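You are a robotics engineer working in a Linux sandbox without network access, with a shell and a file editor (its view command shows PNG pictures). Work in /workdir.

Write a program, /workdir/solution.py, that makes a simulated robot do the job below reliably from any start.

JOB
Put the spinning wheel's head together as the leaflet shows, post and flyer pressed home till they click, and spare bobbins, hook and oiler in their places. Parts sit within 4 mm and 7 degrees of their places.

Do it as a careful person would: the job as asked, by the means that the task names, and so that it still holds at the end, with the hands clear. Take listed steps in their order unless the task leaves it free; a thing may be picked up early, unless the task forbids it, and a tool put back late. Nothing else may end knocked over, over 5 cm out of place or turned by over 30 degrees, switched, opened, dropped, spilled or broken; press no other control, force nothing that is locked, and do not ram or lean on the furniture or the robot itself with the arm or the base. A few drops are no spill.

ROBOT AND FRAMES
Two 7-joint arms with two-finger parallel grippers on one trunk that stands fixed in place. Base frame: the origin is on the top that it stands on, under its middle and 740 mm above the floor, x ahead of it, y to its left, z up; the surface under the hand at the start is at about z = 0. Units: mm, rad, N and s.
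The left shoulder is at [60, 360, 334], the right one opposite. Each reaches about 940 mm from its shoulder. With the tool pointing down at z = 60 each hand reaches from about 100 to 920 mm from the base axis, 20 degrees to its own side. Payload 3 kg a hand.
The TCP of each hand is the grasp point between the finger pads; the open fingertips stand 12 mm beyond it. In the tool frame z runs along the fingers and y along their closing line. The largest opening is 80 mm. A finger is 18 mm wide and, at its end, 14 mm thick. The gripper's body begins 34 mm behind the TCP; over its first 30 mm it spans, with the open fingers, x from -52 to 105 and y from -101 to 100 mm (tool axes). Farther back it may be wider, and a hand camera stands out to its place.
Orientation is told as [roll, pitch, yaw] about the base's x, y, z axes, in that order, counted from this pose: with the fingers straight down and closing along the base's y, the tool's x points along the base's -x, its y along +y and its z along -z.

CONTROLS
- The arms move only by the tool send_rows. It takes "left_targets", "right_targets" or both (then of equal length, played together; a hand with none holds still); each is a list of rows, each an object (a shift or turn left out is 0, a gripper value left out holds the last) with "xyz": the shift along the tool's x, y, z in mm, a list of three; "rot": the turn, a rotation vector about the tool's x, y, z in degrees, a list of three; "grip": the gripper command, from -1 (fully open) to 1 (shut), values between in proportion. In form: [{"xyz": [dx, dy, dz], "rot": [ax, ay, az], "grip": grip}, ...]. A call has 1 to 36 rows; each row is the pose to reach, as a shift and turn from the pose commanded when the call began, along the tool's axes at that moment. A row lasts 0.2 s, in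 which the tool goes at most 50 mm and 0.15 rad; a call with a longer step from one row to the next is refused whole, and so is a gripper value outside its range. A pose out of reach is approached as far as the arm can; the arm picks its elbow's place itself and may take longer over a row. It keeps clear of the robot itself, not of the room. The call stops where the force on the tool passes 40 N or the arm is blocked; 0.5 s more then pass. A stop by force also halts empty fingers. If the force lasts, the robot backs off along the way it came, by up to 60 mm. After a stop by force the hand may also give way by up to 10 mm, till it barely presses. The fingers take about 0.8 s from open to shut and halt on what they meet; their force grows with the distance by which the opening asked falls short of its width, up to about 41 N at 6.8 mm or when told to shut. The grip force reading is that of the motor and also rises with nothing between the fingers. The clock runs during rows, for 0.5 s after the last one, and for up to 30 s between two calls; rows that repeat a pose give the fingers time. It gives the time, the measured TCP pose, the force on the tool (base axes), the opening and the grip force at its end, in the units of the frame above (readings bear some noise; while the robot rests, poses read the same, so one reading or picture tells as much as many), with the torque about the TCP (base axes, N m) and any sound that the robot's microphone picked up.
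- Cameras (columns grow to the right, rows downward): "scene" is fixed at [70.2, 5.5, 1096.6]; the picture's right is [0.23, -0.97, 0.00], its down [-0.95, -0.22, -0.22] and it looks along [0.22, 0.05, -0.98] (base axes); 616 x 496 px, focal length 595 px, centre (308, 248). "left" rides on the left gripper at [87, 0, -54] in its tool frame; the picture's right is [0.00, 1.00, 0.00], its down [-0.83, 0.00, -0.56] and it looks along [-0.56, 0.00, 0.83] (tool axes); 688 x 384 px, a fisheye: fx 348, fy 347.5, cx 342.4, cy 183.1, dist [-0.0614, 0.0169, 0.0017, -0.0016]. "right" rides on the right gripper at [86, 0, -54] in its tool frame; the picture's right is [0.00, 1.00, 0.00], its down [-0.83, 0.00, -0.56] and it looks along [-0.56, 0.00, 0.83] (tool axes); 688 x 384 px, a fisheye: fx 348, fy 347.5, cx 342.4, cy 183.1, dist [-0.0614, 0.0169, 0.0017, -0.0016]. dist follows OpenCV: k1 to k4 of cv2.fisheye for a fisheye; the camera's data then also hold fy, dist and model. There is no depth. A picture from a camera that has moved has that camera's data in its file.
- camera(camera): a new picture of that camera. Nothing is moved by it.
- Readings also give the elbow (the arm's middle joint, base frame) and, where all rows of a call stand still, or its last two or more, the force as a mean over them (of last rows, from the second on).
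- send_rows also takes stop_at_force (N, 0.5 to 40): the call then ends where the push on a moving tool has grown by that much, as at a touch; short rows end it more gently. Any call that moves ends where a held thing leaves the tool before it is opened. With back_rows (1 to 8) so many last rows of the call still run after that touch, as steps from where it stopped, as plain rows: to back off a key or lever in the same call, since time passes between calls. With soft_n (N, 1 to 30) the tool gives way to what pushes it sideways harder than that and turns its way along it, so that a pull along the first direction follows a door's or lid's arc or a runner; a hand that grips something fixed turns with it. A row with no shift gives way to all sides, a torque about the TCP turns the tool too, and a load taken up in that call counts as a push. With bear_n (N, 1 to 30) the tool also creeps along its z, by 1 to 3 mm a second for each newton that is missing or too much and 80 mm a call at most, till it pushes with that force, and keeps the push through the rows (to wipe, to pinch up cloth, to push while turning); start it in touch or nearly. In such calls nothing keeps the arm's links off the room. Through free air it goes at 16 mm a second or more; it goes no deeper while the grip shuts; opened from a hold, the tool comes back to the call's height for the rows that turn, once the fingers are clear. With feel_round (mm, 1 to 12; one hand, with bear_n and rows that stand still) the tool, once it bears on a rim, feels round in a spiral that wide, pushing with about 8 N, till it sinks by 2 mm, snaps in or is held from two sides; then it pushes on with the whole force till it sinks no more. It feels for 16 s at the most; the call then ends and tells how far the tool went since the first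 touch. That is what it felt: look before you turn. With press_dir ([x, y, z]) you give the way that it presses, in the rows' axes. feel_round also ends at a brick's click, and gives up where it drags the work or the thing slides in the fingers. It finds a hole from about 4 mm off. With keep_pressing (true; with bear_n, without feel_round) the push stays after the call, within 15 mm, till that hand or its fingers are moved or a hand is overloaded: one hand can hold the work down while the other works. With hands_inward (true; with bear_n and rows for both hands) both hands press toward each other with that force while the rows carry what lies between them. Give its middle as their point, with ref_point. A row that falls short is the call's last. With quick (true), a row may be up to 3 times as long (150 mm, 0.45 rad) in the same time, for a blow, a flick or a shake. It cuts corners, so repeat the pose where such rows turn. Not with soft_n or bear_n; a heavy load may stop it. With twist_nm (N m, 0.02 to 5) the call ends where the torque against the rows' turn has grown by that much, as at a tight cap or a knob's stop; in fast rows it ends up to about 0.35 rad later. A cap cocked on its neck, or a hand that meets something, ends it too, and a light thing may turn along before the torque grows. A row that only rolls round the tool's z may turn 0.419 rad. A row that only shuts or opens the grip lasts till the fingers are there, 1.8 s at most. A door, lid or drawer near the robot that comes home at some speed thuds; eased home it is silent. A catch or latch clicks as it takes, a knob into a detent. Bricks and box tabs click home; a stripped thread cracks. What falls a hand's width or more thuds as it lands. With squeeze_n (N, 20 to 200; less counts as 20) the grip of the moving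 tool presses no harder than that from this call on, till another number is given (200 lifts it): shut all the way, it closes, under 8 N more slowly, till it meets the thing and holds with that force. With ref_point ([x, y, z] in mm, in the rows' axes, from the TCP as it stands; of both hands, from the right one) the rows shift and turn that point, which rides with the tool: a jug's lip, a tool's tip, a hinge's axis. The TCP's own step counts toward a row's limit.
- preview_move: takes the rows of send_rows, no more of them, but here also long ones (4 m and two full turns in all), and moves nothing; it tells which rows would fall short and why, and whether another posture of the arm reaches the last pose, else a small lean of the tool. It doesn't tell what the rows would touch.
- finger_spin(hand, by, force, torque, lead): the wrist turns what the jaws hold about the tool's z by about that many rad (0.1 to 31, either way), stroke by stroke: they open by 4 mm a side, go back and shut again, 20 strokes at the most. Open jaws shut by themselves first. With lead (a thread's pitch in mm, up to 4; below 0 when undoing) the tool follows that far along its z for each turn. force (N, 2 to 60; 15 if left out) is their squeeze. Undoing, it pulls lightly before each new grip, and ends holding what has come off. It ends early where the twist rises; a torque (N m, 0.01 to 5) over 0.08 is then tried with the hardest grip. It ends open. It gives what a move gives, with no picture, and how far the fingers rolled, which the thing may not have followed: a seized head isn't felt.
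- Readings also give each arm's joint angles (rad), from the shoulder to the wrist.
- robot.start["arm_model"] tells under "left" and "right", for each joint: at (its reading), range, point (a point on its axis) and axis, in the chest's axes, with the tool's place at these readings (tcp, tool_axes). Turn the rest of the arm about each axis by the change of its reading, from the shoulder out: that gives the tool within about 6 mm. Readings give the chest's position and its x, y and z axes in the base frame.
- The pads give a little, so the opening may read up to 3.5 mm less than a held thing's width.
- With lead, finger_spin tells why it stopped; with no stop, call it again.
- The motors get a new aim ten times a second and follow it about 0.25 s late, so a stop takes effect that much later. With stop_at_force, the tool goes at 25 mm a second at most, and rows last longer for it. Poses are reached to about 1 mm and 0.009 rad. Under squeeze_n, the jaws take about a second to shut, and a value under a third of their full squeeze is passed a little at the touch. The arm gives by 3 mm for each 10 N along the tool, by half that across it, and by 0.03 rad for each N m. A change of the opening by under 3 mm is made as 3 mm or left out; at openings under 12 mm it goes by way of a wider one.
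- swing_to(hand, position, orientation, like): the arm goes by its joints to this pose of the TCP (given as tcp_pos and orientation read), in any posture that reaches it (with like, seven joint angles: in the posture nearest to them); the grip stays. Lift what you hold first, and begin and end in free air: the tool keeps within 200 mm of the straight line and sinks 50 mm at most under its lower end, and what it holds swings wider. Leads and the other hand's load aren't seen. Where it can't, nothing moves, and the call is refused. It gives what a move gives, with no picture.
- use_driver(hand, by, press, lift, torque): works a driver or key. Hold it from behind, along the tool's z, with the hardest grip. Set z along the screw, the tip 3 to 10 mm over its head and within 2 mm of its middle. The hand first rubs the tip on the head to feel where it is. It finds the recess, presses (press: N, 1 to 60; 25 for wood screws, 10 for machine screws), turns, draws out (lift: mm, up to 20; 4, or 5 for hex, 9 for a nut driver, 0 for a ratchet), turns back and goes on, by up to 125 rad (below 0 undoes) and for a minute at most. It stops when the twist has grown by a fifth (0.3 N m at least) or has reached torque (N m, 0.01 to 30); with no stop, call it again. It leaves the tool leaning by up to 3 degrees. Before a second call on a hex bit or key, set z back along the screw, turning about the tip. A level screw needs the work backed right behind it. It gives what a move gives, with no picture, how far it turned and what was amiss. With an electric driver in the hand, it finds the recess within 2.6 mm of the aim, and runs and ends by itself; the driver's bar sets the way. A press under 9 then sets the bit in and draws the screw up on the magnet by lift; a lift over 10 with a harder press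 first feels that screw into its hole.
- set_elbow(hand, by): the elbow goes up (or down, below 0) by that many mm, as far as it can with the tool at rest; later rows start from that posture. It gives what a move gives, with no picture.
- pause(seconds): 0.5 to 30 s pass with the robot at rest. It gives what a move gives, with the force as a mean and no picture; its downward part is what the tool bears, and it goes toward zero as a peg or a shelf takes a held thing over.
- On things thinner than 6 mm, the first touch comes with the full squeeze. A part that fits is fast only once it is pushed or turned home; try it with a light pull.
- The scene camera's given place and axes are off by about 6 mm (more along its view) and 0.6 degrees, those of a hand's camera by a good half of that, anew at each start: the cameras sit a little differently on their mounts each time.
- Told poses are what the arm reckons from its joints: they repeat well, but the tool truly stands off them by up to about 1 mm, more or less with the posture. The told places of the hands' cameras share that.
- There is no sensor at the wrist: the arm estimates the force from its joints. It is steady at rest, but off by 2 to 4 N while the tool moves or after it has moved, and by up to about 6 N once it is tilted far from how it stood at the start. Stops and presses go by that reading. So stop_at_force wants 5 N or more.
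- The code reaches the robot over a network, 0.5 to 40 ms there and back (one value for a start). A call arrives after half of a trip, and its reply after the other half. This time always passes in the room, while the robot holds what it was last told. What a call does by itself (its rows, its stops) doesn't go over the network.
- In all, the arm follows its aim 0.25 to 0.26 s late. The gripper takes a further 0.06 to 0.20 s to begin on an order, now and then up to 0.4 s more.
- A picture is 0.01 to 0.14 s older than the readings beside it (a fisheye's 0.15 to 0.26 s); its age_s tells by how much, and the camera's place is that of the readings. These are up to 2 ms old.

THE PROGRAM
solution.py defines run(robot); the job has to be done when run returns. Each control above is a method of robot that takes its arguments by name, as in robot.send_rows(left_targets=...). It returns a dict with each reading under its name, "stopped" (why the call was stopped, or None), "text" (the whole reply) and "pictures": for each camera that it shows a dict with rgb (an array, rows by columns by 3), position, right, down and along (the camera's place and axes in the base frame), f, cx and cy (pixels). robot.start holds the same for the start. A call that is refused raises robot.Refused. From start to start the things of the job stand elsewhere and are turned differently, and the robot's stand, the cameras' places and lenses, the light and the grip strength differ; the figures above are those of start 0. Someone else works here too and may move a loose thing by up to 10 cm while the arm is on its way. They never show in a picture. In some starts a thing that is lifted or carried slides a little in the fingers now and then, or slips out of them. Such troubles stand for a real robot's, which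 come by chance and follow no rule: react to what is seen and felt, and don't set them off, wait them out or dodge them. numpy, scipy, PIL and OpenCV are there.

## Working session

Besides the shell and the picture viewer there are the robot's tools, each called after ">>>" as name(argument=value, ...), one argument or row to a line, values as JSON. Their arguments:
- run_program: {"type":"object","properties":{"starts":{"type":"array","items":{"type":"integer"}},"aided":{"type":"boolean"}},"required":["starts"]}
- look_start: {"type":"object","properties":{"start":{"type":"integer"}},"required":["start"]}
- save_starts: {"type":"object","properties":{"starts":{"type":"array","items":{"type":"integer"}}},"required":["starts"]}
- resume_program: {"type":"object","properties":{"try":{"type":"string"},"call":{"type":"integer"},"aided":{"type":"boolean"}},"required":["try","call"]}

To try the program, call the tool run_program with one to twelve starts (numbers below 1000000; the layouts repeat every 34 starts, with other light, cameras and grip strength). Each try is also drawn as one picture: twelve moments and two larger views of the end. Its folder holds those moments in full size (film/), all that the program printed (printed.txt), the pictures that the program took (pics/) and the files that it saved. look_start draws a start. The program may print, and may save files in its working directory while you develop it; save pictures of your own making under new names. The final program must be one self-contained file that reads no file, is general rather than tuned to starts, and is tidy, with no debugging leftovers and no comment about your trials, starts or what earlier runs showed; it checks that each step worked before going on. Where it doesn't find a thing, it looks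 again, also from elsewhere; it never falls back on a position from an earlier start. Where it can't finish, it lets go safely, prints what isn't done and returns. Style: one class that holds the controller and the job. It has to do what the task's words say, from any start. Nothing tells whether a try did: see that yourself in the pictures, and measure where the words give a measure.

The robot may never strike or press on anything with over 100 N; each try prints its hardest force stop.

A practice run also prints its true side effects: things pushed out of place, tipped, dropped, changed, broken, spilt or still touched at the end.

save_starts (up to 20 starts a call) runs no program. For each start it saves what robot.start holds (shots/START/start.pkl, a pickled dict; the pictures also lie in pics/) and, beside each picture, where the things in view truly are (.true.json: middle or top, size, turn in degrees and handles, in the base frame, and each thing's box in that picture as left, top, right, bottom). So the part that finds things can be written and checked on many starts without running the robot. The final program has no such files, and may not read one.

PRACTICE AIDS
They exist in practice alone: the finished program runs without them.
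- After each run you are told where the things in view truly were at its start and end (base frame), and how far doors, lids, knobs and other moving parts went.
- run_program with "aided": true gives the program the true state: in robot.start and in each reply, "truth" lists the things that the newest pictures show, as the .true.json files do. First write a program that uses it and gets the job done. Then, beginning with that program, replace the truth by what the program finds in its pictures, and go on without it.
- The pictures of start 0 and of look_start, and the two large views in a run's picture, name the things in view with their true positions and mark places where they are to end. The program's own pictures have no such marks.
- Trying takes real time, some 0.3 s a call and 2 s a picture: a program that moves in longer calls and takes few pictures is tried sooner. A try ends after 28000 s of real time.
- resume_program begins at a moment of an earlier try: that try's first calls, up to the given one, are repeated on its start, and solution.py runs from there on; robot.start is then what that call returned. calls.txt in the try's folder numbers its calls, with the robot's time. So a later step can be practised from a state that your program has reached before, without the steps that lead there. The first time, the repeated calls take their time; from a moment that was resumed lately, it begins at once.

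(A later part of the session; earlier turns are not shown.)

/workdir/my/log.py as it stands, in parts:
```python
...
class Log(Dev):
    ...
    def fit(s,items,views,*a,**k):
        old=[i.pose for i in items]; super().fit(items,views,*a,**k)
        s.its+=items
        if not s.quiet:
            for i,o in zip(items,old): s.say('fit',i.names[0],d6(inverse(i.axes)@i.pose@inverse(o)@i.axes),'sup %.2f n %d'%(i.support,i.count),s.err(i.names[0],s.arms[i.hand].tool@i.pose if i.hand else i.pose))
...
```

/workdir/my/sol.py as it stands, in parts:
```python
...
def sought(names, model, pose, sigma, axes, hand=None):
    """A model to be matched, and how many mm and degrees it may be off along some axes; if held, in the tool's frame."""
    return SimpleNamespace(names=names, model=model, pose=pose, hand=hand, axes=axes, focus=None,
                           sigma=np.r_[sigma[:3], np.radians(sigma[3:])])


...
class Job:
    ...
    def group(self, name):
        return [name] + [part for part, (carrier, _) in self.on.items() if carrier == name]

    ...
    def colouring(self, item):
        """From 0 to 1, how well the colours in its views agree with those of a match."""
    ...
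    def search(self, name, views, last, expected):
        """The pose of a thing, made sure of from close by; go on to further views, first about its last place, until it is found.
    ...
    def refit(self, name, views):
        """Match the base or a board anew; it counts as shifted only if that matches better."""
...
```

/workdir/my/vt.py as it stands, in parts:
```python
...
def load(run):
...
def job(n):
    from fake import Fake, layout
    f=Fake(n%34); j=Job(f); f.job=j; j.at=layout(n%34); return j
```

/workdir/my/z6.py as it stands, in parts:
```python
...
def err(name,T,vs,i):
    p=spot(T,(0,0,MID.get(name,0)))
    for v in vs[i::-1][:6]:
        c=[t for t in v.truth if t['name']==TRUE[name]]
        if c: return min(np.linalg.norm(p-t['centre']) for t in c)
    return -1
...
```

```bash
cd /workdir/my; cat src/2_models.py; cat log.py; cat b3.py; cat z11.py; cat z6.py
```

```text
# ---------------------------------------------------------------- the things

Model = namedtuple('Model', 'solids rims')
ALONG_X = turn(Y, 90)
FLIP = turn(X, 180)
BASE_TOP, BOARD_TOP = 30.0, 20.0
MORTISE, OILER_HOLE, HOOK_HOLE = (-60, -40), (-115, 45), (-60, 45)
PIN_HOLES = (25, 45), (105, 45)
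POST_TOP, BORE, TENON = 128.0, 96.0, 23.0
SHAFT, WHORL = 146.0, 24.0


def bobbin(stuff, radius):
    return Model([rod(-42.5, -35.3, 25.7, 'beech', fillet=2), rod(-35.3, 35.3, radius, stuff),
                  rod(35.3, 42.5, 25.7, 'beech', fillet=2)],
                 [hole(shift(z=42.5), 9.6), hole(FLIP @ shift(z=42.5), 9.6)])


def slab(length, width, height, stuff, fillet=0.0, corner=0.0, at=np.eye(4)):
    return box((-length / 2, length / 2), (-width / 2, width / 2), (0, height), stuff, fillet, corner, at)


PIN = Model([rod(-59, 58.5, 4, 'steel', fillet=0.5)], [])
MODELS = {
    'base': Model([slab(290, 160, BASE_TOP, 'mahogany', 4, 20)],
                  [hole(shift(*MORTISE, BASE_TOP), 24.3, 30.4), hole(shift(*OILER_HOLE, BASE_TOP), 25.8),
                   hole(shift(*HOOK_HOLE, BASE_TOP), 15.8)] + [hole(shift(*p, BASE_TOP), 9.4) for p in PIN_HOLES]),
    'spindle board': Model([slab(220, 215, BOARD_TOP, 'beech', 1.7, 8), box((45, 57), (-82.5, -52.5), (20, 49), 'beech')],
                           [hole(shift(-75, 77.5, BOARD_TOP), 26.2), hole(shift(0, 2.5, BOARD_TOP), 9.6),
                            hole(shift(75, 2.5, BOARD_TOP), 24.4, 30.6)]),
    'bobbin board': Model([slab(220, 215, BOARD_TOP, 'beech', 1.7, 8)]
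                          + [box((x, x + 6), (-22, 78), (20, 32), 'beech') for x in (-88, -30)], []),
    'post': Model([box((-18, 18), (-20, 20), (0, POST_TOP), 'mahogany', 4),
                   box((-15, 15), (-12, 12), (-TENON, 0), 'mahogany', 1)],
                  [hole(turn(Z, a) @ shift(18, 0, BORE) @ ALONG_X, d) for a in (0, 180) for d in (8.6, 17.3)]
                  + [hole(shift(z=POST_TOP), 9)]),
    'spindle': Model([rod(-24, -20.8, 21, 'beech'), rod(-20.8, -12.3, 15.2, 'beech'), rod(-12.3, -9.8, 26.8, 'beech'),
                      rod(-9.8, -3, 19, 'beech'), rod(-3, 0, 27, 'beech'), rod(0, SHAFT, 4, 'steel', fillet=1.5)], []),
    'washer': Model([rod(-2.5, 2.5, 14, 'black', fillet=0.5)], [hole(shift(z=2.5), 10), hole(FLIP @ shift(z=2.5), 10)]),
    'empty bobbin': bobbin('beech', 10.3),
    'red bobbin': bobbin('red', 21.4),
    'green bobbin': bobbin('green', 21.4),
    'flyer': Model([box((-8.5, 8.5), (-43.5, 43.5), (0, 20), 'mahogany', 2), rod(20, 40, 8, 'brass'),
                    box((-5, 5), (-43.5, -33), (-80, 0), 'mahogany', 2), box((-5, 5), (33, 43.5), (-80, 0), 'mahogany', 2)],
                   [hole(FLIP, 9.5)]),
    'knob': Model([rod(-18, 0, 3.8, 'beech'), rod(0, 5, 6.7, 'beech', top=11), rod(5, 16.6, 11, 'beech'),
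                   rod(16.6, 22, 11, 'beech', top=7)], []),
    'inner pin': PIN,
    'outer pin': PIN,
    'hook': Model([rod(0, 54, 7, 'blue', fillet=1), rod(54, 108, 0.8, 'steel')], []),
    'oiler': Model([rod(0, 50, 12, 'yellow', fillet=1), rod(50, 56, 12, 'yellow', top=6), rod(56, 63, 6, 'red'),
                    rod(63, 80, 6, 'red', top=1.6)], []),
}

TOPS = {'base': BASE_TOP, 'spindle board': BOARD_TOP, 'bobbin board': BOARD_TOP}

# The seats that the boards have for their parts.
SEATS = {
    'spindle board': {'spindle': shift(-60.3, -67.5, 47) @ ALONG_X, 'hook': shift(-75, 2.5, 6),
                      'inner pin': shift(0, 77.5, 65), 'outer pin': shift(75, 77.5, 65)},
    'bobbin board': {'washer': shift(-85, -66.7, 25) @ ALONG_X, 'empty bobbin': shift(12.5, -65.5, 45.7) @ ALONG_X,
                     'flyer': shift(-16.8, 27.3, 38) @ ALONG_X,
                     'red bobbin': shift(70, 2.6, 62.5), 'green bobbin': shift(70, 77.6, 62.5)},
}

# How a thing may rest on a flat top: the tilt of its axis, and its roll about that axis.
UPRIGHT_OR_LYING = (0, 0), (90, 0)
RESTS = {'post': ((0, 0), (180, 0), (90, 0), (90, 90)), 'spindle': ((0, 0), (99, 0)), 'flyer': ((88, 0),),
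         'knob': ((0, 0), (180, 0), (90, 0)), 'inner pin': ((90, 0),), 'outer pin': ((90, 0),),
         **dict.fromkeys(('washer', 'empty bobbin', 'red bobbin', 'green bobbin', 'hook', 'oiler'), UPRIGHT_OR_LYING),
         **dict.fromkeys(TOPS, ((0, 0),))}

# The tilts at which a part is set down, so that it neither rolls nor topples.
STEADY = {'post': (0, 90), 'knob': (0,), 'oiler': (0,), 'hook': (0, 90), 'spindle': (0,), 'washer': (0,),
          **dict.fromkeys(('empty bobbin', 'red bobbin', 'green bobbin'), (0,))}

# Spots on the base and on a board where a part can be set down.
CLEARINGS = {'base': [(x, y, BASE_TOP) for x in (-15, 40, 95) for y in (-45, 0)],
             'spindle board': [(x, y, BOARD_TOP) for x in (-37, 37) for y in (-15, 35)]}

# Where the parts belong on the base.
POST = shift(*MORTISE, BASE_TOP)
AXLE = POST @ shift(-18, 0, BORE) @ ALONG_X
PLACES = {'post': POST, 'spindle': AXLE, 'washer': AXLE @ shift(z=38.5), 'empty bobbin': AXLE @ shift(z=83.5),
          'flyer': AXLE @ shift(z=130), 'knob': POST @ shift(z=POST_TOP),
          'inner pin': shift(*PIN_HOLES[0], 65), 'outer pin': shift(*PIN_HOLES[1], 65),
          'red bobbin': shift(*PIN_HOLES[0], 72.5), 'green bobbin': shift(*PIN_HOLES[1], 72.5),
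          'oiler': shift(*OILER_HOLE, 6), 'hook': shift(*HOOK_HOLE, 6)}


def short_of(name, mm):
    """The shift that takes a part back along its way in."""
    return shift(z=-mm if name == 'spindle' else mm)


def ahead_of(name):
    """The parts that a part pushes along the spindle."""
    return THREADED[:THREADED.index(name)] if name in THREADED else ()


def mouth(name):
    """Where on the base a part's way in begins."""
    return spot(PLACES[name] @ short_of(name, PARTS[name].entry), PARTS[name].tip * Z)


def combined(placed):
    """One model of several, each at its pose."""
    return Model(*([piece._replace(pose=T @ piece.pose) for T, model in placed for piece in model[kind]] for kind in (0, 1)))


def easel(front, width):
    """A leaflet on its stand, from the pose of the middle of its front edge, with x pointing back."""
    sides = -width / 2, width / 2
    return [box((0, 30), sides, (0, 300), 'paper', at=front @ turn(Y, 26.8)), box((40, 200), sides, (0, 70), 'paper', at=front),
            box((100, 170), sides, (0, 190), 'paper', at=front)]


def drawn_in(fences, by=14):
    """Fences with less of a margin."""
    return [s._replace(half=s.half - by) for s in fences]


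def surroundings(wall, right, left):
    """The wall beyond the table, and the space behind the robot and off the table's ends, where furniture may stand unseen."""
    return [box((wall, 1000), (-3000, 3000), (-100, 2000), 'other'), box((-1000, -130), (-3000, 3000), (-100, 300), 'other'),
            box((-1000, 100), (left + 60, 3000), (-100, 500), 'other'), box((-1000, 100), (-3000, right - 60), (-100, 500), 'other')]


def middle_of(model):
    solids = pack([(np.eye(4), model.solids)])
    return np.average(solids.centre, 0, solids.half.prod(1))


def resting(model, tilt, roll):
    T = turn(Y, tilt) @ turn(Z, roll)
    return shift(*-spot(T, middle_of(model))[:2], -extents(pack([(T, model.solids)]))[0].min()) @ T


def yaws(name, tilt, step):
    """The turns on the table, in steps, in which a thing with a tilt looks different."""
    on_end = name in PARTS and tilt % 180 == 0
    return range(0, 360 // len(PARTS[name].turns) if on_end else 180 if name in REVERSIBLE else 360, 15 if on_end else step)


def settled(model, T, ground):
    """The pose into which a part tips when it is let down on the table and on some low solids."""
    balls, middle = fill(model.solids, 4, True), middle_of(model)
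    ground = pick_out(ground, distances(ground, spot(T, middle)[None])[0] < np.linalg.norm(balls[:, :3] - middle, axis=1).max() + 30)
    for tipping in (1.5, 5), (0.4,):
        tips = np.array([np.eye(4)] + [turn(axis, degrees) for axis in ANY_ROLL[::3, :3, 0] for degrees in tipping])
        for _ in range(20):
            poses = shift(*spot(T, middle)) @ tips @ shift(*-spot(T, middle)) @ T
            centres = carry(poses, balls[:, :3])
            lifts = np.max(heights(ground, centres.reshape(-1, 3)).reshape(len(poses), -1) + balls[:, 3] - centres[..., 2], 1)
            best = np.argmin(lifts - 0.04 * max(tipping) * (np.arange(len(tips)) == 0))
            T = shift(z=lifts[best]) @ poses[best]
            if not best:
                break
    return T


# A hold is the tool's pose in a part's frame. With the fingers in the way, the part has to be let go
# `early` mm before it is home; a hold whose `early` is None serves only to move the part elsewhere.
# In a narrow place the fingers come in a pose that is `askew`, and turn the part as they shut.
Hold = namedtuple('Hold', 'pose width cost early askew', defaults=[None])
# A part looks the same after any of its `turns`; its `tip`, a height on its axis, meets the way in `entry` mm before it is home.
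Part = namedtuple('Part', 'holds turns squeeze tip entry')
ANY_ROLL = np.array([turn(Z, roll) for roll in range(0, 360, 15)])
HALF_TURNS = ANY_ROLL[::12]
REVERSIBLE = 'washer', 'empty bobbin', 'red bobbin', 'green bobbin', 'inner pin', 'outer pin'
THREADED = 'washer', 'empty bobbin', 'flyer'
ON_AXLE = 'spindle', *THREADED
GOES_ON = {'spindle': ['post'], 'knob': ['post'], 'red bobbin': ['inner pin'], 'green bobbin': ['outer pin'],
           **dict.fromkeys(THREADED, ['post', 'spindle'])}


def holds(height, width, pitches, cost=0.0, short=0.0, rolls=(0,), early=0.0):
    """Holds across a part: down its axis at pitch 0, else leaning over, with the camera on either side."""
    return [Hold(turn(Z, roll) @ shift(z=height) @ turn(Y, side * pitch + 180) @ shift(z=-short), width, cost, early)
            for pitch in pitches for side in ((1, -1) if pitch else (1,)) for roll in rolls]


def low_holds(height, width, pitches, cost, early=0.0):
    """Holds across a round part that keep the fingertips just off what it lies on."""
    return [hold for pitch in pitches for hold in holds(
        height, width, [pitch], cost, 12 - (width / 2 - 1 - 7 * np.cos(np.radians(pitch))) / np.sin(np.radians(pitch)), early=early)]


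def pinches(height, width, radius, cost=0.0, early=0.0):
    """Holds from the side that close along a part's axis."""
    return [Hold(frame((radius, 0, height), -X, side * Y), width, cost, early) for side in (1, -1)]


def skewed(straight, axis, degrees):
    """Holds for which the fingers come turned either way about an axis of the tool."""
    return [hold._replace(askew=hold.pose @ turn(axis, skew), cost=3, early=None) for hold in straight for skew in (degrees, -degrees)]


def opening(hold):
    return min(hold.width + (14 if hold.askew is None else 25), 80)


def post_holds(roll, width):
    def across(z, pitches):
        return holds(z, width, pitches, abs(z - 60) / 40, 9, [roll], None)

    return (holds(110, width, (0, 15, 30, 45, 60, 75), rolls=[roll]) + holds(85, width, (60, 75, 90), rolls=[roll])
            + holds(62, width, (60, 75, 90), 0.2, 6, [roll]) + [hold for z in (10, 37, 62, 90, 120) for hold in across(z, (55, 90, 125))]
            + skewed(across(20, (90,)) + across(62, (65, 90)) + across(100, (65, 90)), X, 17)
            + skewed(across(8, (105, 120)) + across(120, (60, 75)), Z, 20))


POST_HANDLES = holds(60, 40, (60, 75, 90)) + holds(110, 40, (0, 30, 45, 60, 75)) + holds(110, 36, (0, 30, 45, 60, 75), rolls=[90])
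SHAFT_HANDLES = holds(SHAFT - 2, 8, (45, 60, 75))
PIN_PART = Part(holds(48, 8, (0, 15, 30), 0.2) + holds(15, 8, (45, 60), 0.1) + holds(45, 8, (45, 60, 75, 90), 0.4)
                + low_holds(0, 8, (90,), 0.5, None) + low_holds(20, 8, (90, 75), 0.5) + low_holds(48, 8, (90, 75, 62), 1), ANY_ROLL, 200, -59, 24)
SPARE_BOBBIN = Part(holds(39, 52, (0, 15, 30, 45), short=3) + holds(20, 43, (45, 60, 75, 90), 0.6), ANY_ROLL, 200, -42.5, 94)
PARTS = {
    'post': Part(post_holds(0, 40) + post_holds(90, 36), HALF_TURNS, 200, -TENON, TENON),
    'spindle': Part(holds(-10, 54, (105, 120), short=-2) + holds(45, 8, (60, 75, 90, 105, 120), 0.5, early=64)
                    + holds(75, 8, (75, 90, 105), 0.9, early=94) + low_holds(45, 8, (90,), 2, 64) + low_holds(75, 8, (90,), 2, 94)
                    + holds(20, 8, (75, 90), 2, 4, early=None) + holds(-12, 54, (90, 135, 150), 2, 4, early=None), ANY_ROLL, 200, SHAFT, SHAFT),
    'washer': Part(holds(5, 28, (90,), short=8, early=2.5) + holds(4, 28, (75,), short=10, early=5)
                   + holds(5, 28, (90,), 1.0, 8, early=72) + holds(4, 28, (75,), 1.0, 10, early=72)
                   + pinches(0, 5, 18.5, 0.8, 35) + holds(10.5, 28, (0,), 1.5, early=90), ANY_ROLL, 20, -2.5, 110),
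    'empty bobbin': Part(holds(0, 20.6, (90,)) + holds(-8, 20.6, (75,), 0.3) + holds(8, 20.6, (105,), 0.3)
                         + holds(39, 52, (30, 45, 60, 75, 90), 0.8) + holds(39, 52, (0,), 1.0, 3, early=None)
                         + pinches(39, 7.2, 25, 1.0) + pinches(-39, 7.2, 25, 1.5, 35), ANY_ROLL, 200, -42.5, 105),
    'flyer': Part(holds(31.5, 16, (90, 75), short=3, rolls=(0, 15, -15)) + holds(33, 16, (100, 108), 0.1, 4, (0, 10, -10))
                  + holds(35, 16, (60, 45), 0.4) + holds(31.5, 16, (90,), 0.5, 5.5) + holds(32.5, 16, (78,), 0.6, 7)
                  + [hold._replace(pose=shift(y=40.2) @ hold.pose) for hold in holds(-25, 14.2, (90,), 1, 7, (0, 180), None)],
                  HALF_TURNS, 200, 0, 16),
    'knob': Part(holds(16, 22, (0, 15)) + holds(17, 22, (30, 45, 60)) + holds(13, 22, (75, 90, 105), 0.3, 4)
                 + holds(12, 22, (45, 60), 0.8, 5.5) + pinches(2, 40, 5, 0, None)
                 + holds(5.5, 22, (124,), 1, 7, early=None) + holds(10, 22, (140, 160), 1.5, 5, early=None), ANY_ROLL, 20, -18, 18),
    'inner pin': PIN_PART,
    'outer pin': PIN_PART,
    'red bobbin': SPARE_BOBBIN,
    'green bobbin': SPARE_BOBBIN,
    'oiler': Part(holds(50, 24, (0, 15), early=4) + holds(47, 24, (30,), early=4) + holds(43, 24, (45, 60, 75), 0.1, early=4)
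                  + holds(50, 24, (15, 30), 0.8, early=14) + low_holds(43, 24, (45, 60, 75, 90), 0.8, 14),
                  ANY_ROLL, 20, 0, 24),
    'hook': Part(holds(46, 14, (40, 50, 60, 70, 80), early=4) + low_holds(42, 14, (45, 60, 75, 90), 0.8, 14)
                 + holds(85, 1.6, (0, 15, 30), 3.0), ANY_ROLL, 200, 0, 24),
}
"""dev subclass with step logging"""
from devjob import *
import functools, traceback
TRUE={'base':'spinning head base','post':'bearing post','spindle':'whorl spindle','washer':'leather washer','empty bobbin':'empty bobbin','flyer':'wooden flyer','knob':'tension knob','inner pin':'steel bobbin pin','outer pin':'steel bobbin pin','red bobbin':'red wool bobbin','green bobbin':'green wool bobbin','oiler':'yellow oiler','hook':'blue threading hook','spindle board':'spindle parts board','bobbin board':'bobbin board'}
MID={'base':15,'post':52.5,'spindle':61,'flyer':-20,'knob':2,'hook':54,'oiler':40,'spindle board':25,'bobbin board':18}
def f1(v): return '('+' '.join('%.1f'%x for x in np.ravel(v))+')'
def d6(T): return f1(untwist(T)*(1,1,1,57.3,57.3,57.3))
class Log(Dev):
    def __init__(s,robot):
        s.dbg_found=[]; s.depth=0; s.truth={}; s.calls=0
        s.out=open('log.txt','w') if type(robot).__name__!='Fake' else sys.stdout
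        import sol
        def tell(*a):
            s.say('>>>',*a)
            if sys.exc_info()[0] and not issubclass(sys.exc_info()[0],(Setback,Slip)): traceback.print_exc(file=sys.stdout)
            if s.out is not sys.stdout: print('%.0f'%s.reply.get('clock',0),*a,flush=True)
        sol.print=tell
        super().__init__(robot)
    def say(s,*a):
        print('%5.0f #%d v%d'%(s.reply.get('clock',0),sum(v[0] for v in s.robot.t.values()),len(s.views)-1),' '*s.depth,*a,flush=True,file=s.out)
    def snap(s,camera):
        n=len(s.robot.truths); v=super().snap(camera); v.truth=s.robot.truths[-1] if len(s.robot.truths)>n else []; v.on=dict(s.on); v.keep_out=list(s.keep_out); v.top=s.top; v.table_tint=dict(s.table_tint); s.views.append(SimpleNamespace(truth=v.truth)); s.store(v); return v
    def store(s,v):
        d={k:x for k,x in vars(v).items() if k not in('image','tint')}; d['rgb']=cv2.imencode('.png',v.rgb,[cv2.IMWRITE_PNG_COMPRESSION,1])[1]
        with open('views.stream','ab') as f: pickle.dump(d,f)
    def err(s,name,T=None):
        """belief minus truth from the last views"""
        T=s.at.get(name) if T is None else T
        if T is None: return ''
        p=spot(T,(0,0,MID.get(name,0)))
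        for v in s.views[::-1][:3]:
            c=[t for t in v.truth if t['name']==TRUE[name]]
            if c:
                t=min(c,key=lambda t:np.linalg.norm(p-t['centre']))
                return 'err%s tilt %d'%(f1(p-t['centre']),t['tilt'])+(' dyaw %.1f'%((np.degrees(np.arctan2(T[1,0],T[0,0]))-t['yaw']+180)%360-180) if name not in PARTS else '')
        return ''
    def note(s,reply):
        if reply.get('stopped') or reply.get('heard'):
            s.reply=reply; s.say('   !',str(reply.get('stopped'))[:75],[np.round(reply[h+'_joint angles'],3).tolist() for h in HANDS if 'changed by' not in str(reply.get('stopped')) and reply.get('stopped')],reply.get('heard') or '','F',f1(reply['left_wrist_force']),f1(reply['right_wrist_force']))
        for k,v in reply.items():
            if 'leant' in k or 'leant' in str(v)[:300] and k!='text': s.say('   LEANT',k,str(v)[:100],[np.round(reply[h+'_joint angles'],3).tolist() for h in HANDS]); print('LEANT',k,str(v)[:80],'%.0f'%reply['clock'])
        super().note(reply)
    def fit(s,items,views,*a,**k):
        old=[i.pose for i in items]; super().fit(items,views,*a,**k)
        s.its+=items
        if not s.quiet:
            for i,o in zip(items,old): s.say('fit',i.names[0],d6(inverse(i.axes)@i.pose@inverse(o)@i.axes),'sup %.2f n %d'%(i.support,i.count),s.err(i.names[0],s.arms[i.hand].tool@i.pose if i.hand else i.pose))
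    quiet=False; its=[]
    def refit(s,name,views):
        s.quiet=True; s.its=[]; o=s.at[name]
        try: r=super().refit(name,views)
        finally: s.quiet=s.aiming
        if s.aiming and r and s.at[name] is s.its[0].pose: return r
        s.say('refit',name,r,*['%s sup %.2f n %d%s'%(f1((untwist(i.pose@inverse(o)@shift(*spot(o)))-np.r_[spot(o),0,0,0])[[0,1,5]]*(1,1,57.3)),i.support,i.count,'*'*(i.pose is s.at[name])) for i in s.its],s.err(name)); return r
    def find(s,name,views,*a):
        s.quiet=True; t=time.process_time()
        try: r=super().find(name,views,*a)
        finally: s.quiet=False
        s.say('find',name,len(views),*(['%.2f'%r[0].rating,'raised'*int(r[0].raised),f1(spot(r[0].pose)),s.err(name,r[0].pose)] if r else []),' '.join('%.2f'%i.rating for i in r[1:4]),'%.0fs'%(time.process_time()-t)); return r
    def take(s,arm,name,hold):
        s.tag=name; s.say('TAKE',name,arm.hand,'hold',[h.pose is hold.pose for h in PARTS[name].holds].index(True),hold.askew is not None,f1(hold.pose[:3,3]),f1(hold.pose[:3,2]),hold.width,hold.early)
        super().take(arm,name,hold); s.say('took w %.1f'%arm.width,d6(arm.grip@hold.pose))
    def enter(s,arm,roll,offsets):
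        r=super().enter(arm,roll,offsets); s.say('enter',len(offsets),r is not None,'F',f1(arm.force)); return r
    def let_go(s,arm,clear):
        name=arm.load; s.say('let go',name,'F',f1(arm.force),'w %.1f'%arm.width,'rel',f1(spot(inverse(s.place_of(name))@arm.tool@arm.grip))); super().let_go(arm,clear)
    def take_aim(s,arm):
        g=arm.grip; b=s.at['base']; name=arm.load; s.quiet=True; s.its=[]; r=None; s.aiming=True
        try: r=super().take_aim(arm); return r
        finally:
            s.quiet=s.aiming=False; I=s.its[-14:]
            if len(I)==14 and arm.load:
                k=max(range(7),key=lambda k:(I[2*k].evidence+I[2*k+1].evidence)*(1 if k else 1.05))
                s.say('aim',name,r,'W'*s.other(arm).watching,'grip',d6(arm.grip@inverse(g)),'sup %.2f n %d'%(I[2*k].support,I[2*k].count),'base',k,f1(spot(s.at['base'],mouth(name))-spot(b,mouth(name))),'sup %.2f n %d'%(I[2*k+1].support,I[2*k+1].count),s.err(name,arm.tool@arm.grip),s.err('base'))
    aiming=False
    def route(s,arm,goal):
        t=time.process_time(); r=super().route(arm,goal); t=time.process_time()-t
        if not r[1] or t>3: s.say('route',arm.hand,r[1],len(r[0]),'%.0fs'%t,np.round(arm.joints,2).tolist(),np.round(goal,2).tolist(),'other',np.round(s.other(arm).joints,2).tolist())
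        if not r[1] or t>2: s.keep_state('route',arm=arm.hand,goal=goal,ok=r[1])
        return r
    def swing(s,arm,joints,halvings=2):
        if halvings<2: s.say('swing refused',arm.hand,halvings,np.round(arm.joints,2).tolist(),np.round(joints,2).tolist())
        return super().swing(arm,joints,halvings)
    def reach(s,stations,*a,**k):
        seen=[]
        try: return super().reach((seen.append(x) or x for x in stations),*a,**k)
        except NoPlan:
            if seen or sys._getframe(1).f_code.co_name not in('shove','sweep'): s.say('reach failed',len(seen),sys._getframe(1).f_code.co_name); s.keep_state('reach')
            raise
    states=0
    def keep_state(s,what,**k):
        if s.states>40: return
        import pickle; s.states+=1; s.say('state',s.states)
        pickle.dump(dict(what=what,at=s.at,on=s.on,keep_out=s.keep_out,top=s.top,room=s.room,setbacks=s.setbacks,first_at=s.first_at,arms=s.arms,**k),open(('/workdir/my/hard/%d_'%s.n if s.out is sys.stdout else '')+'state%d.pkl'%s.states,'wb'))
    def map_table(s,views):
        super().map_table(views); s.say('table',s.top,len(s.keep_out))
    def note_spindle(s,out):
        super().note_spindle(out); s.say('spindle out %.1f'%out,s.err('spindle'))
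    def in_place(s,name,views):
        r=super().in_place(name,views); s.say('in_place',name,r); return r
    def score(s):
        if not s.robot.truths or not s.first_at: return
        n=len(s.views); s.setbacks=0; s.snap('scene')
        with suppress(Setback): s.look(s.points_of('base')+60*Z,330,without=s.group('base'))
        T=[t for v in s.views[n:] for t in v.truth]; b=[t for t in T if t['name']==TRUE['base']][0]
        B=shift(*b['centre'][:2])@turn(Z,b['yaw']); out=[]
        for name in PARTS:
            c=[t for t in T if t['name']==TRUE[name]]
            if not c: out.append(name+' unseen'); continue
            p=spot(PLACES[name],(0,0,MID.get(name,0))); t=min(c,key=lambda t:np.linalg.norm(spot(inverse(B),t['centre'])-p)); e=spot(inverse(B),t['centre'])-p
            tilt=min(t['tilt']%90,-t['tilt']%90)
            if np.linalg.norm(e)>2.5 or tilt>3 or name in ON_AXLE: out.append('%s %s'%(name[:4],f1(e))+' tilt %d'%t['tilt']*(tilt>2))
        print('SCORE',out,'base moved %.0f'%np.linalg.norm(spot(B)-spot(s.first_at['base'])),'t %.0f'%s.reply['clock'])
    def work(s):
        try: super().work(); s.score()
        except Exception: traceback.print_exc(file=sys.stdout)
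        finally: s.save()
def traced(name):
    def f(s,*a,**k):
        s.say(name.upper(),*[getattr(x,'hand',x) if not isinstance(x,np.ndarray) else f1(spot(x) if x.shape==(4,4) else x) for x in a if isinstance(x,(str,SimpleNamespace,np.ndarray))]); s.depth+=1
        try: return getattr(super(Log,s),name)(*a,**k)
        finally: s.depth-=1
    setattr(Log,name,f)
for n in ('locate','put','set_down','drag','back_spindle','observe','press_home','see_to','better_base','detour','make_way','lay_aside','shed','gauge_spindle','feed_spindle','shove'): traced(n)
class TimeUp(BaseException): pass
class Drop(Log):
    """lets parts fall while they are carried"""
    def __init__(s,robot,every=2,limit=3500):
        super().__init__(robot); import os,re
        m=re.search(r'start(\d+)',os.getcwd()); h=int(m.group(1)) if m else int(robot.start['pictures']['scene']['rgb'][::7,::7].sum())
        s.rng=np.random.default_rng(h); s.drops=list(PARTS)[h%every::every]; s.count=None; s.limit=limit; s.failed=[]; s.lost=0
    def note(s,reply):
        super().note(reply)
        if time.time()-s.t0>getattr(s,'limit',1e9): raise TimeUp
    def work(s):
        try: super().work()
        except TimeUp: print('TIME UP',s.tag)
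    def search(s,name,*a):
        try: return super().search(name,*a)
        except Setback: s.lost+=1; raise
    def assemble(s,name):
        if s.lost>0 or s.setbacks>5: raise Setback('dev: given up')
        super().assemble(name)
    def see_to(s,name):
        if any(p in s.failed for p in GOES_ON.get(name,[])+list(ahead_of(name))): s.failed.append(name); return
        s.lost=0
        try: super().see_to(name)
        except Setback:
            print('FAILED',name); s.failed.append(name); s.keep_state('failed',name=name)
            for arm in s.arms.values():
                with suppress(Setback,Slip): s.lay_aside(arm)
            for p in PARTS:
                if p not in s.at: s.at[p]=shift(-500,0,0)
    def line_up(s,arm,*a):
        if arm.load in s.drops:
            s.drops.remove(arm.load); s.count=int(s.rng.integers(0,3))
            if s.rng.random()<.4: s.drop(arm)
        try: return super().line_up(arm,*a)
        finally: s.count=None
    def drop(s,arm):
        s.count=None; s.say('DROP',arm.load,f1(spot(arm.tool)))
        s.robot.send_rows(**{arm.hand+'_targets':[{'grip':max(1-(arm.width+10)/40,-1)}]*4}); s.jaws(arm,0)
    def travel(s,arm,way):
        if s.count is not None and arm.load and way:
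            for k,goal in enumerate(way):
                if k==min(s.count,len(way)-1):
                    super().travel(arm,[arm.joints+(goal-arm.joints)*s.rng.uniform(.2,1)]); s.drop(arm)
                super().travel(arm,[goal])
        else: super().travel(arm,way)
from bench import *
from vt import tile
ims=[]
for a in sys.argv[1:]:
    run,name,i=a.split(':'); i=int(i); run=glob.glob('../runs/0[34]*start'+run)[-1].split('/')[-1]; vs=load(run); v=vs[i]; j=setup(run,vs,i,name)
    im=np.clip(v.rgb*1.35,0,255).astype(np.uint8).copy()
    for t in {tuple(t['centre']) for w in vs[i:i+9] for t in w.truth if t['name']==TRUE[name]}:
        p=project(v,spot(inverse(j.eye(v)),t)); cv2.circle(im,tuple(int(x) for x in p),40,(0,255,255),1)
    im=np.ascontiguousarray(im[::-1,::-1] if v.lens is not None else im); cv2.putText(im,a,(5,15),0,.5,(255,255,255),1); ims.append(im)
tile(ims,3,'v.png')
from z9 import *
from vt import load
def at_view(run,i):
    v=load(run)[i]; j=T(int(run.split('start')[1])%34); j.ev=[]; j.name=''; j.at=dict(v.at); j.on=dict(v.on); j.keep_out=v.keep_out; j.top=v.top; j.room=surroundings(j.top[0][1],*j.top[1]); j.first_at=dict(j.at)
    for a in j.arms.values(): j.robot.r.put(a.hand,RESTING)
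    j.note(j.robot.r.r); return j
def failed(run,name):
    import glob
    for f in glob.glob('../runs/%s/state*.pkl'%run):
        d=pickle.load(open(f,'rb'))
        if d.get('name')==name:
            j=at_view(run,20); j.at=d['at']; j.on=d['on']; j.first_at=d['first_at']; j.name=name; return j
CASES=[('036_start284',89,'inner pin'),('036_start287',104,'knob'),('036_start261',96,'outer pin'),('036_start272',83,'inner pin'),('036_start290',111,'red bobbin'),('036_start281',50,'spindle'),('036_start287',44,'spindle'),('035_start249',63,'inner pin')]
def get(k):
    r,i,n=CASES[k]; j=at_view(r,min(i,len(load(r))-1)); j.name=n; return j,n
if __name__=='__main__':
    C=[get(k) for k in range(len(CASES))]
    for j,n in C: print(n,f1(spot(j.at[n])) if n in j.at else None)
    I=[plot(j,n,200,1.2) for j,n in C]
    cv2.imwrite('v.png',np.vstack([np.hstack(I[:4]),np.hstack(I[4:])]))
"""z6.py run name idx,idx;idx.. : find on recorded views"""
from log import *
from vt import load, job
def setup(run,vs,i,name):
    j=job(int(run.split('start')[1])); v=vs[i]; j.at=dict(v.at); j.on=dict(v.on); j.mount=v.mount; j.keep_out=v.keep_out; j.top=v.top; j.table_tint=v.table_tint
    j.room=surroundings(j.top[0][1],*j.top[1]); j.first_base=j.at['base']; j.first_at=dict(j.at)
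    if run not in PALE:
        now=j.at; j.at=dict(vs[13].at); V=vs[:14]; t=time.time(); j.map_pale(V,[silhouettes(v,j.eye(v),j.bodies(v)) for v in V]); PALE[run]=j.pale; j.at=now
    j.pale=PALE[run]; j.on.pop(name,None); j.forget(name); j.doubted=[p for p in PARTS if p not in j.on]; return j
PALE={}
def err(name,T,vs,i):
    p=spot(T,(0,0,MID.get(name,0)))
    for v in vs[i::-1][:6]:
        c=[t for t in v.truth if t['name']==TRUE[name]]
        if c: return min(np.linalg.norm(p-t['centre']) for t in c)
    return -1
if __name__=='__main__':
    run,name=sys.argv[1:3]; vs=load(run)
    for g in sys.argv[3].split(';'):
        idx=[int(i) for i in g.split(',')]; j=setup(run,vs,idx[-1],name); t=time.time()
        r=j.find(name,[vs[i] for i in idx])
        print(g,['%.2f%s s%.2f e%.0f'%(i.rating,'R'*int(i.raised),i.score,err(name,i.pose,vs,idx[-1])) for i in r[:5]],'%.0fs'%(time.time()-t),flush=True)
```

```bash
cd /workdir/my; cat > a1.py <<'EOF'
"""support and colouring at recorded in_place calls"""
from z6 import *
import glob,re,collections
R=collections.defaultdict(list)
for d in sorted(glob.glob('../runs/03[58]_start*')):
    run=d.split('/')[-1]
    try: L=open(d+'/log.txt').read().split('\n')
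    except: continue
    vs=load(run); j=job(int(run.split('start')[1]))
    for l in L:
        m=re.search(r' v(\d+) +in_place (.*) (True|False)',l)
        if not m: continue
        i=int(m.group(1)); name=m.group(2); v=vs[i]
        if name not in v.at: continue
        j.at=dict(v.at); j.on=dict(v.on); j.mount=v.mount; j.keep_out=v.keep_out; j.table_tint=v.table_tint
        j.quiet=True
        ok=Job.refit(j,'base',[v])
        item=sought([name],MODELS[name],j.at[name],(0.5,0.5,3,1,1,0.1),j.at[name]); Job.fit(j,[item],[v],(5,3,2,1.5)); item.views=[v]
        c=j.colouring(item); e=err(name,j.at[name],vs,i)
        R[name].append('%s%s:%.2f/%.2f/n%d%s'%(run[-3:],m.group(3)[0],item.support,c,item.count,' E%.0f'%e if e>5 or e<0 else ''))
    del vs
for k,v in R.items(): print(k,*v,sep='  ')
EOF
export OMP_NUM_THREADS=1 OPENBLAS_NUM_THREADS=1; time python3 a1.py
```

```text
post  231T:0.66/0.87/n658  235T:0.67/0.67/n660  237T:0.68/0.68/n649  239T:0.80/0.84/n699  240T:0.82/0.82/n483  249T:0.72/0.83/n668  341T:0.75/0.82/n689  345T:0.59/0.81/n563  348T:0.59/0.87/n638  351T:0.65/0.78/n683  354T:0.72/0.76/n676  357T:0.66/0.86/n177  366T:0.86/0.67/n450  371T:0.77/0.86/n472
spindle  231T:0.66/0.60/n325  235T:0.64/0.60/n398  237T:0.36/0.64/n575  240T:0.54/0.89/n394  249T:0.59/0.55/n460  341T:0.34/0.73/n541  345T:0.62/0.95/n456  348T:0.58/0.89/n442  354T:0.62/0.63/n412  357F:0.09/0.41/n459 E90  357F:0.12/0.24/n934 E90  357F:0.10/0.28/n952 E90  357T:0.38/0.78/n1109  360T:0.81/0.91/n463  366T:0.67/0.83/n455  371T:0.59/0.61/n374
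washer  231T:0.87/0.70/n194  235T:0.84/0.65/n197  237T:0.77/0.55/n191  240T:0.75/0.80/n195  249T:0.73/0.44/n193  341T:0.82/0.63/n191  345T:0.78/0.76/n214  348T:0.70/0.63/n195  354T:0.75/0.88/n213  371T:0.72/0.60/n200
empty bobbin  231T:0.44/0.34/n553  235T:0.42/0.27/n874  237T:0.54/0.57/n799  240T:0.73/0.90/n756  249T:0.59/0.55/n822  341T:0.70/0.59/n792  345F:0.25/0.56/n411 E821  345F:0.27/0.16/n598 E820  345F:0.21/0.16/n669 E820  348T:0.69/0.55/n807  354T:0.42/0.29/n899  371T:0.65/0.93/n831
flyer  231T:0.34/0.93/n545  235T:0.45/0.83/n501  237F:0.27/0.44/n494 E5  237T:0.50/0.97/n828  240F:0.24/0.90/n526  240F:0.28/0.87/n740  240T:0.43/0.89/n737  249T:0.34/0.89/n527  341F:0.27/0.85/n511  341T:0.55/0.83/n813  345T:0.31/0.92/n516  348F:0.17/0.84/n471 E8  348T:0.48/0.91/n859  354T:0.70/0.87/n945  371T:0.52/0.87/n910
knob  231T:0.54/0.39/n294  235T:0.83/0.76/n248  237T:0.47/0.45/n187  240T:0.47/0.23/n297  249T:0.73/0.82/n276  345T:0.64/0.62/n265  348T:0.73/0.85/n282  351T:0.70/0.80/n254  354T:0.85/0.81/n262  357T:0.63/0.55/n260  360T:0.84/0.85/n237  366T:0.69/0.88/n260
inner pin  231T:0.74/0.50/n265  235T:0.81/0.05/n285  237T:0.71/0.07/n284  240T:0.84/0.30/n284  342T:0.88/0.10/n297  345T:0.72/0.49/n281  348T:0.32/0.00/n325 E183  351T:0.81/0.50/n267  354T:0.79/0.20/n308  357T:0.78/0.47/n267  360T:0.91/0.82/n328  366T:0.67/0.82/n326
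outer pin  231T:0.81/0.50/n269  235T:0.63/0.18/n280  237T:0.54/0.20/n271  240T:0.79/0.25/n286  342T:0.79/0.50/n267  348T:0.80/0.49/n260  351T:0.73/0.50/n266  354T:0.83/0.16/n273  357T:0.84/0.47/n267  360T:0.88/0.74/n332  366T:0.70/0.43/n309
red bobbin  231T:0.63/0.86/n237  235T:0.79/0.80/n837  237T:0.76/0.93/n240  240T:0.69/0.75/n728  348T:0.79/0.87/n241  351T:0.78/0.83/n255  354T:0.82/0.80/n813  360T:0.76/0.82/n264  366T:0.75/0.77/n749
green bobbin  231T:0.82/0.61/n603  235T:0.74/0.74/n761  237T:0.77/0.65/n549  240T:0.74/0.68/n728  342T:0.78/0.64/n697  348T:0.74/0.64/n548  351T:0.80/0.64/n761  354T:0.84/0.91/n244  360T:0.71/0.91/n252  366T:0.76/0.77/n489
oiler  231T:0.84/0.54/n373  235T:0.79/0.59/n397  237T:0.80/0.74/n385  240T:0.74/0.67/n395  348T:0.93/0.67/n380  351T:0.84/0.69/n379  360T:0.64/0.27/n294  366T:0.77/0.72/n373
hook  231T:0.77/0.23/n283  235T:0.80/0.29/n285  237T:0.86/0.49/n364  240T:0.80/0.44/n321  348T:0.79/0.29/n345  351T:0.76/0.50/n286  360T:0.81/0.83/n323  366T:0.79/0.36/n365
real	0m59.669s
user	0m56.083s
sys	0m2.534s
```

```bash
cd /workdir/my; export OMP_NUM_THREADS=1 OPENBLAS_NUM_THREADS=1; grep -v -E 'refit|in_place|SEE_TO| PUT|took|given up|LAY_ASIDE|DETOUR|state|reach failed 0' ../runs/038_start351/log.txt | cut -c1-170 | sed -n '8,50p'; echo; grep -v -E 'refit|in_place|SEE_TO| PUT|took|given up|LAY_ASIDE|DETOUR|state|reach failed 0' ../runs/038_start342/log.txt | cut -c1-170 | sed -n '8,45p'
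```

```text
   36 #18 v7  fit green bobbin (2.9 0.4 0.0 0.0 -0.0 -0.0) sup 0.66 n 1072 err(-0.9 1.5 -0.5) tilt 0
   36 #18 v7  table ((0, np.float32(730.0)), (np.float32(-1000.0), np.float32(760.0))) 9
   36 #18 v7  find post 8 0.42  (455.4 508.5 18.0) err(-1.1 0.2 0.0) tilt 90 0.31 0.27 0.27 20s
   36 #18 v7  find knob 8 0.33  (182.4 415.7 18.0) err(-0.6 0.7 -0.0) tilt 0 0.24 0.22 0.22 12s
   36 #18 v7  find oiler 8 0.40  (483.2 322.3 -0.0) err(-0.8 -0.7 -0.0) tilt 0  6s
  105 #38 v13  fit base (-0.2 -0.6 -0.0 -0.0 0.0 0.1) sup 0.79 n 8313 err(-0.3 0.4 -0.0) tilt 0 dyaw 0.2
  105 #38 v13  fit spindle board (0.0 -0.3 0.0 0.0 0.0 -0.0) sup 0.84 n 5222 err(-0.2 0.2 -0.0) tilt 0 dyaw -0.2
  105 #38 v13  fit bobbin board (0.3 -0.9 0.0 -0.0 -0.0 0.1) sup 0.74 n 5204 err(0.1 0.6 -0.0) tilt 0 dyaw 0.2
  105 #38 v13  fit red bobbin (0.5 -1.0 -0.0 -0.0 -0.0 0.0) sup 0.70 n 1653 err(-0.3 0.2 -0.5) tilt 0
  105 #38 v13  fit green bobbin (0.4 -0.6 0.0 -0.0 -0.0 0.0) sup 0.67 n 1494 err(-0.3 0.8 -0.5) tilt 0
  105 #38 v13  table ((0, np.float32(730.0)), (np.float32(-1000.0), np.float32(760.0))) 9
  105 #38 v13  LOCATE post
  105 #38 v13   find post 14 0.43  (455.6 508.8 18.0) err(-0.9 0.4 0.0) tilt 90 0.31 0.26 0.25 24s
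  140 #41 v14   find post 1 0.47  (456.9 508.1 18.0) err(0.2 -0.3 -0.0) tilt 90 0.46 0.27 0.17 5s
  140 #41 v14  LOCATE knob
  140 #41 v14   find knob 14 0.38  (182.2 415.1 18.0) err(-0.8 0.1 -0.0) tilt 0 0.25 0.24 0.21 15s
  170 #46 v15   find knob 1 0.42  (183.3 415.9 18.0) err(0.3 0.9 -0.0) tilt 0 0.41 0.24 0.22 2s
  180 #49 v16   find knob 2 0.45  (183.4 415.4 18.0) err(0.4 0.4 0.0) tilt 0 0.45 0.14 4s
  180 #49 v16  LOCATE oiler
  180 #49 v16   find oiler 14 0.44  (482.7 323.3 0.0) err(-1.3 0.3 0.0) tilt 0 0.14 8s
  196 #52 v17   find oiler 1 0.45  (484.9 323.4 0.0) err(0.9 0.4 0.0) tilt 0 0.35 0s
  196 #52 v17   TAKE post left hold 17 False (5.2 0.0 65.0) (-0.9 0.0 -0.5) 40 0.0
  203 #55 v18   fit post (-0.3 -1.1 0.2 0.0 0.2 0.2) sup 0.54 n 723 err(-0.2 -1.4 0.2) tilt 90
  227 #65 v18    OBSERVE
  232 #69 v20    aim post True W grip (0.6 0.4 -1.9 -0.3 -0.3 -0.3) sup 0.66 n 754 base 0 (0.9 0.4 -0.1) sup 0.92 n 212 err(0.1 0.1 0.1) tilt 0 err(0.7 0.7 -0.1) tilt 0 d
  242 #71 v20    enter 1 True F (1.6 0.3 -1.3)
  244 #72 v20       ! stopped in row 6 (left hand): the force on the tool changed by as much as w []  F (2.4 -0.7 1.1) (3.1 -2.2 -1.8)
  244 #72 v20    PRESS_HOME left (-0.0 -0.0 -1.0)
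  248 #76 v20        ! None [] snap F (-2.7 -3.9 9.4) (3.0 -2.3 -1.7)
  251 #79 v20    let go post F (3.9 1.2 -8.6) w 39.8 rel (1.3 0.5 0.1)
  254 #82 v21    fit post (-0.1 -0.0 0.1 0.0 0.2 0.0) sup 0.65 n 683 err(0.5 -0.0 0.7) tilt 0
  254 #82 v21   MAKE_WAY spindle
  254 #82 v21    BETTER_BASE spindle
  254 #82 v21    DRAG base post (341.7 131.4 -0.0)
  281 #93 v22   TAKE spindle left hold 10 False (0.0 0.0 45.0) (-1.0 0.0 0.3) 8 64
  292 #98 v23   fit spindle (-0.0 -0.1 0.0 -0.0 0.0 -0.0) sup 0.60 n 647 err(-1.2 -0.1 0.3) tilt 90
  310 #106 v23    DROP spindle (487.8 456.8 295.6)
  312 #108 v23   >>> Setback with the spindle: the spindle slipped out of the fingers.
  312 #108 v23   SHED left
  319 #112 v23   LOCATE spindle
  322 #114 v24    find spindle 1  17s
  346 #116 v25    find spindle 2 0.17 raised (406.7 364.9 44.1) err(-118.8 81.2 86.1) tilt 100  18s
  368 #118 v26    find spindle 3 0.14 raised (404.3 364.2 46.0) err(-118.7 81.4 88.0) tilt 100 0.14 20s

   33 #16 v7  fit green bobbin (-2.0 -1.7 0.0 -0.0 -0.0 -0.0) sup 0.63 n 1219 err(-0.5 -0.2 -0.5) tilt 0
   33 #16 v7  table ((0, np.float32(740.0)), (np.float32(-1000.0), np.float32(650.0))) 7
   33 #16 v7  find post 8 0.53  (155.3 97.3 18.0) err(-2.1 -1.2 -0.0) tilt 90 0.34 0.26 0.24 10s
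   33 #16 v7  find knob 8 0.32  (121.9 221.9 18.0) err(-1.1 -4.1 0.0) tilt 0  12s
   33 #16 v7  find oiler 8 0.39  (456.4 83.0 0.0) err(-3.6 -2.0 0.0) tilt 0  8s
   89 #30 v13  fit base (-0.1 0.7 -0.0 0.0 0.0 0.0) sup 0.74 n 8428 err(-1.6 -0.7 -0.0) tilt 0 dyaw -0.0
   89 #30 v13  fit spindle board (-0.7 0.9 0.0 -0.0 0.0 0.1) sup 0.77 n 6338 err(-3.1 -1.4 -0.0) tilt 0 dyaw -0.3
   89 #30 v13  fit bobbin board (0.2 0.3 0.0 -0.0 0.0 0.1) sup 0.69 n 6446 err(-0.9 -0.7 -0.0) tilt 0 dyaw 0.1
   89 #30 v13  fit red bobbin (0.3 0.4 0.0 -0.0 0.0 -0.0) sup 0.68 n 2042 err(-0.1 -0.0 -0.5) tilt 0
   89 #30 v13  fit green bobbin (0.3 0.7 0.0 -0.0 -0.0 -0.0) sup 0.66 n 2093 err(-0.3 0.3 -0.5) tilt 0
   89 #30 v13  table ((0, np.float32(735.9999)), (np.float32(-1000.0), np.float32(650.0))) 7
   89 #30 v13  LOCATE post
   89 #30 v13   find post 14 0.43  (153.4 96.2 18.0) err(-4.2 -2.2 -0.0) tilt 90 0.30 0.25 0.18 12s
  118 #33 v14   find post 1 0.52  (155.6 98.3 18.0) err(-1.6 -0.2 -0.0) tilt 90 0.52 0.32 0.27 1s
  118 #33 v14  LOCATE knob
  118 #33 v14   find knob 14 0.33  (118.6 221.1 18.0) err(-4.4 -4.9 -0.0) tilt 0  10s
  143 #40 v15   find knob 1 0.43  (123.5 225.9 18.0) err(0.5 -0.1 -0.0) tilt 0 0.20 0.16 0.16 3s
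  143 #40 v15  LOCATE oiler
  143 #40 v15   find oiler 14 0.36  (457.6 85.5 0.0) err(-2.4 0.5 0.0) tilt 0 0.14 17s
  166 #43 v16   find oiler 1 0.48  (459.4 85.6 0.0) err(-0.6 0.6 0.0) tilt 0 0.48 1s
  166 #43 v16   MAKE_WAY post
  166 #43 v16    TAKE post right hold 34 False (-7.4 0.0 31.8) (0.8 0.0 0.6) 40 None
  205 #47 v17    fit post (0.5 -1.9 0.3 0.9 -0.2 -0.6) sup 0.54 n 989 err(-1.6 -1.8 -0.5) tilt 90
  212 #51 v17    SET_DOWN right (273.3 108.2 48.0)
  218 #54 v17        ! stopped in row 9 (right hand): the force on the tool changed by as much as  []  F (0.6 -0.5 -0.7) (0.1 -3.2 -2.3)
  218 #54 v17     let go post F (0.1 -3.2 -2.3) w 39.8 rel (-8.5 -26.7 18.1)
  220 #57 v18     fit post (1.3 0.4 0.2 -0.0 -0.1 0.7) sup 0.50 n 1016 err(1.8 -1.1 0.2) tilt 90
  220 #57 v18   TAKE post right hold 17 False (5.2 0.0 65.0) (-0.9 0.0 -0.5) 40 0.0
  234 #60 v19   fit post (0.1 2.3 -0.5 0.3 0.3 -1.0) sup 0.42 n 701 err(1.0 0.9 -0.6) tilt 90
  248 #68 v19    DROP post (302.4 106.9 249.0)
  251 #70 v19   >>> Setback with the post: the post slipped out of the fingers.
  251 #70 v19   SHED right
  260 #74 v19   LOCATE post
  265 #76 v20    find post 1 0.24 raised (385.4 159.4 52.9) err(94.5 87.4 6.3) tilt 23 0.21 0.19 0.18 37s
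  304 #81 v21    find post 1 0.17 raised (399.7 145.3 54.3) err(103.2 73.9 7.5) tilt 23 0.18 0.13 0.12 11s
  320 #83 v22    find post 2 0.14 raised (400.6 145.9 57.4) err(104.0 75.2 10.5) tilt 23  16s
  340 #85 v23    find post 1 0.20 raised (407.7 155.3 48.2) err(63.3 83.6 -49.9) tilt 23 0.19 0.17 0.17 11s
  355 #87 v24    find post 2 0.17 raised (405.8 156.0 46.7) err(61.4 84.3 -52.8) tilt 23  17s
```

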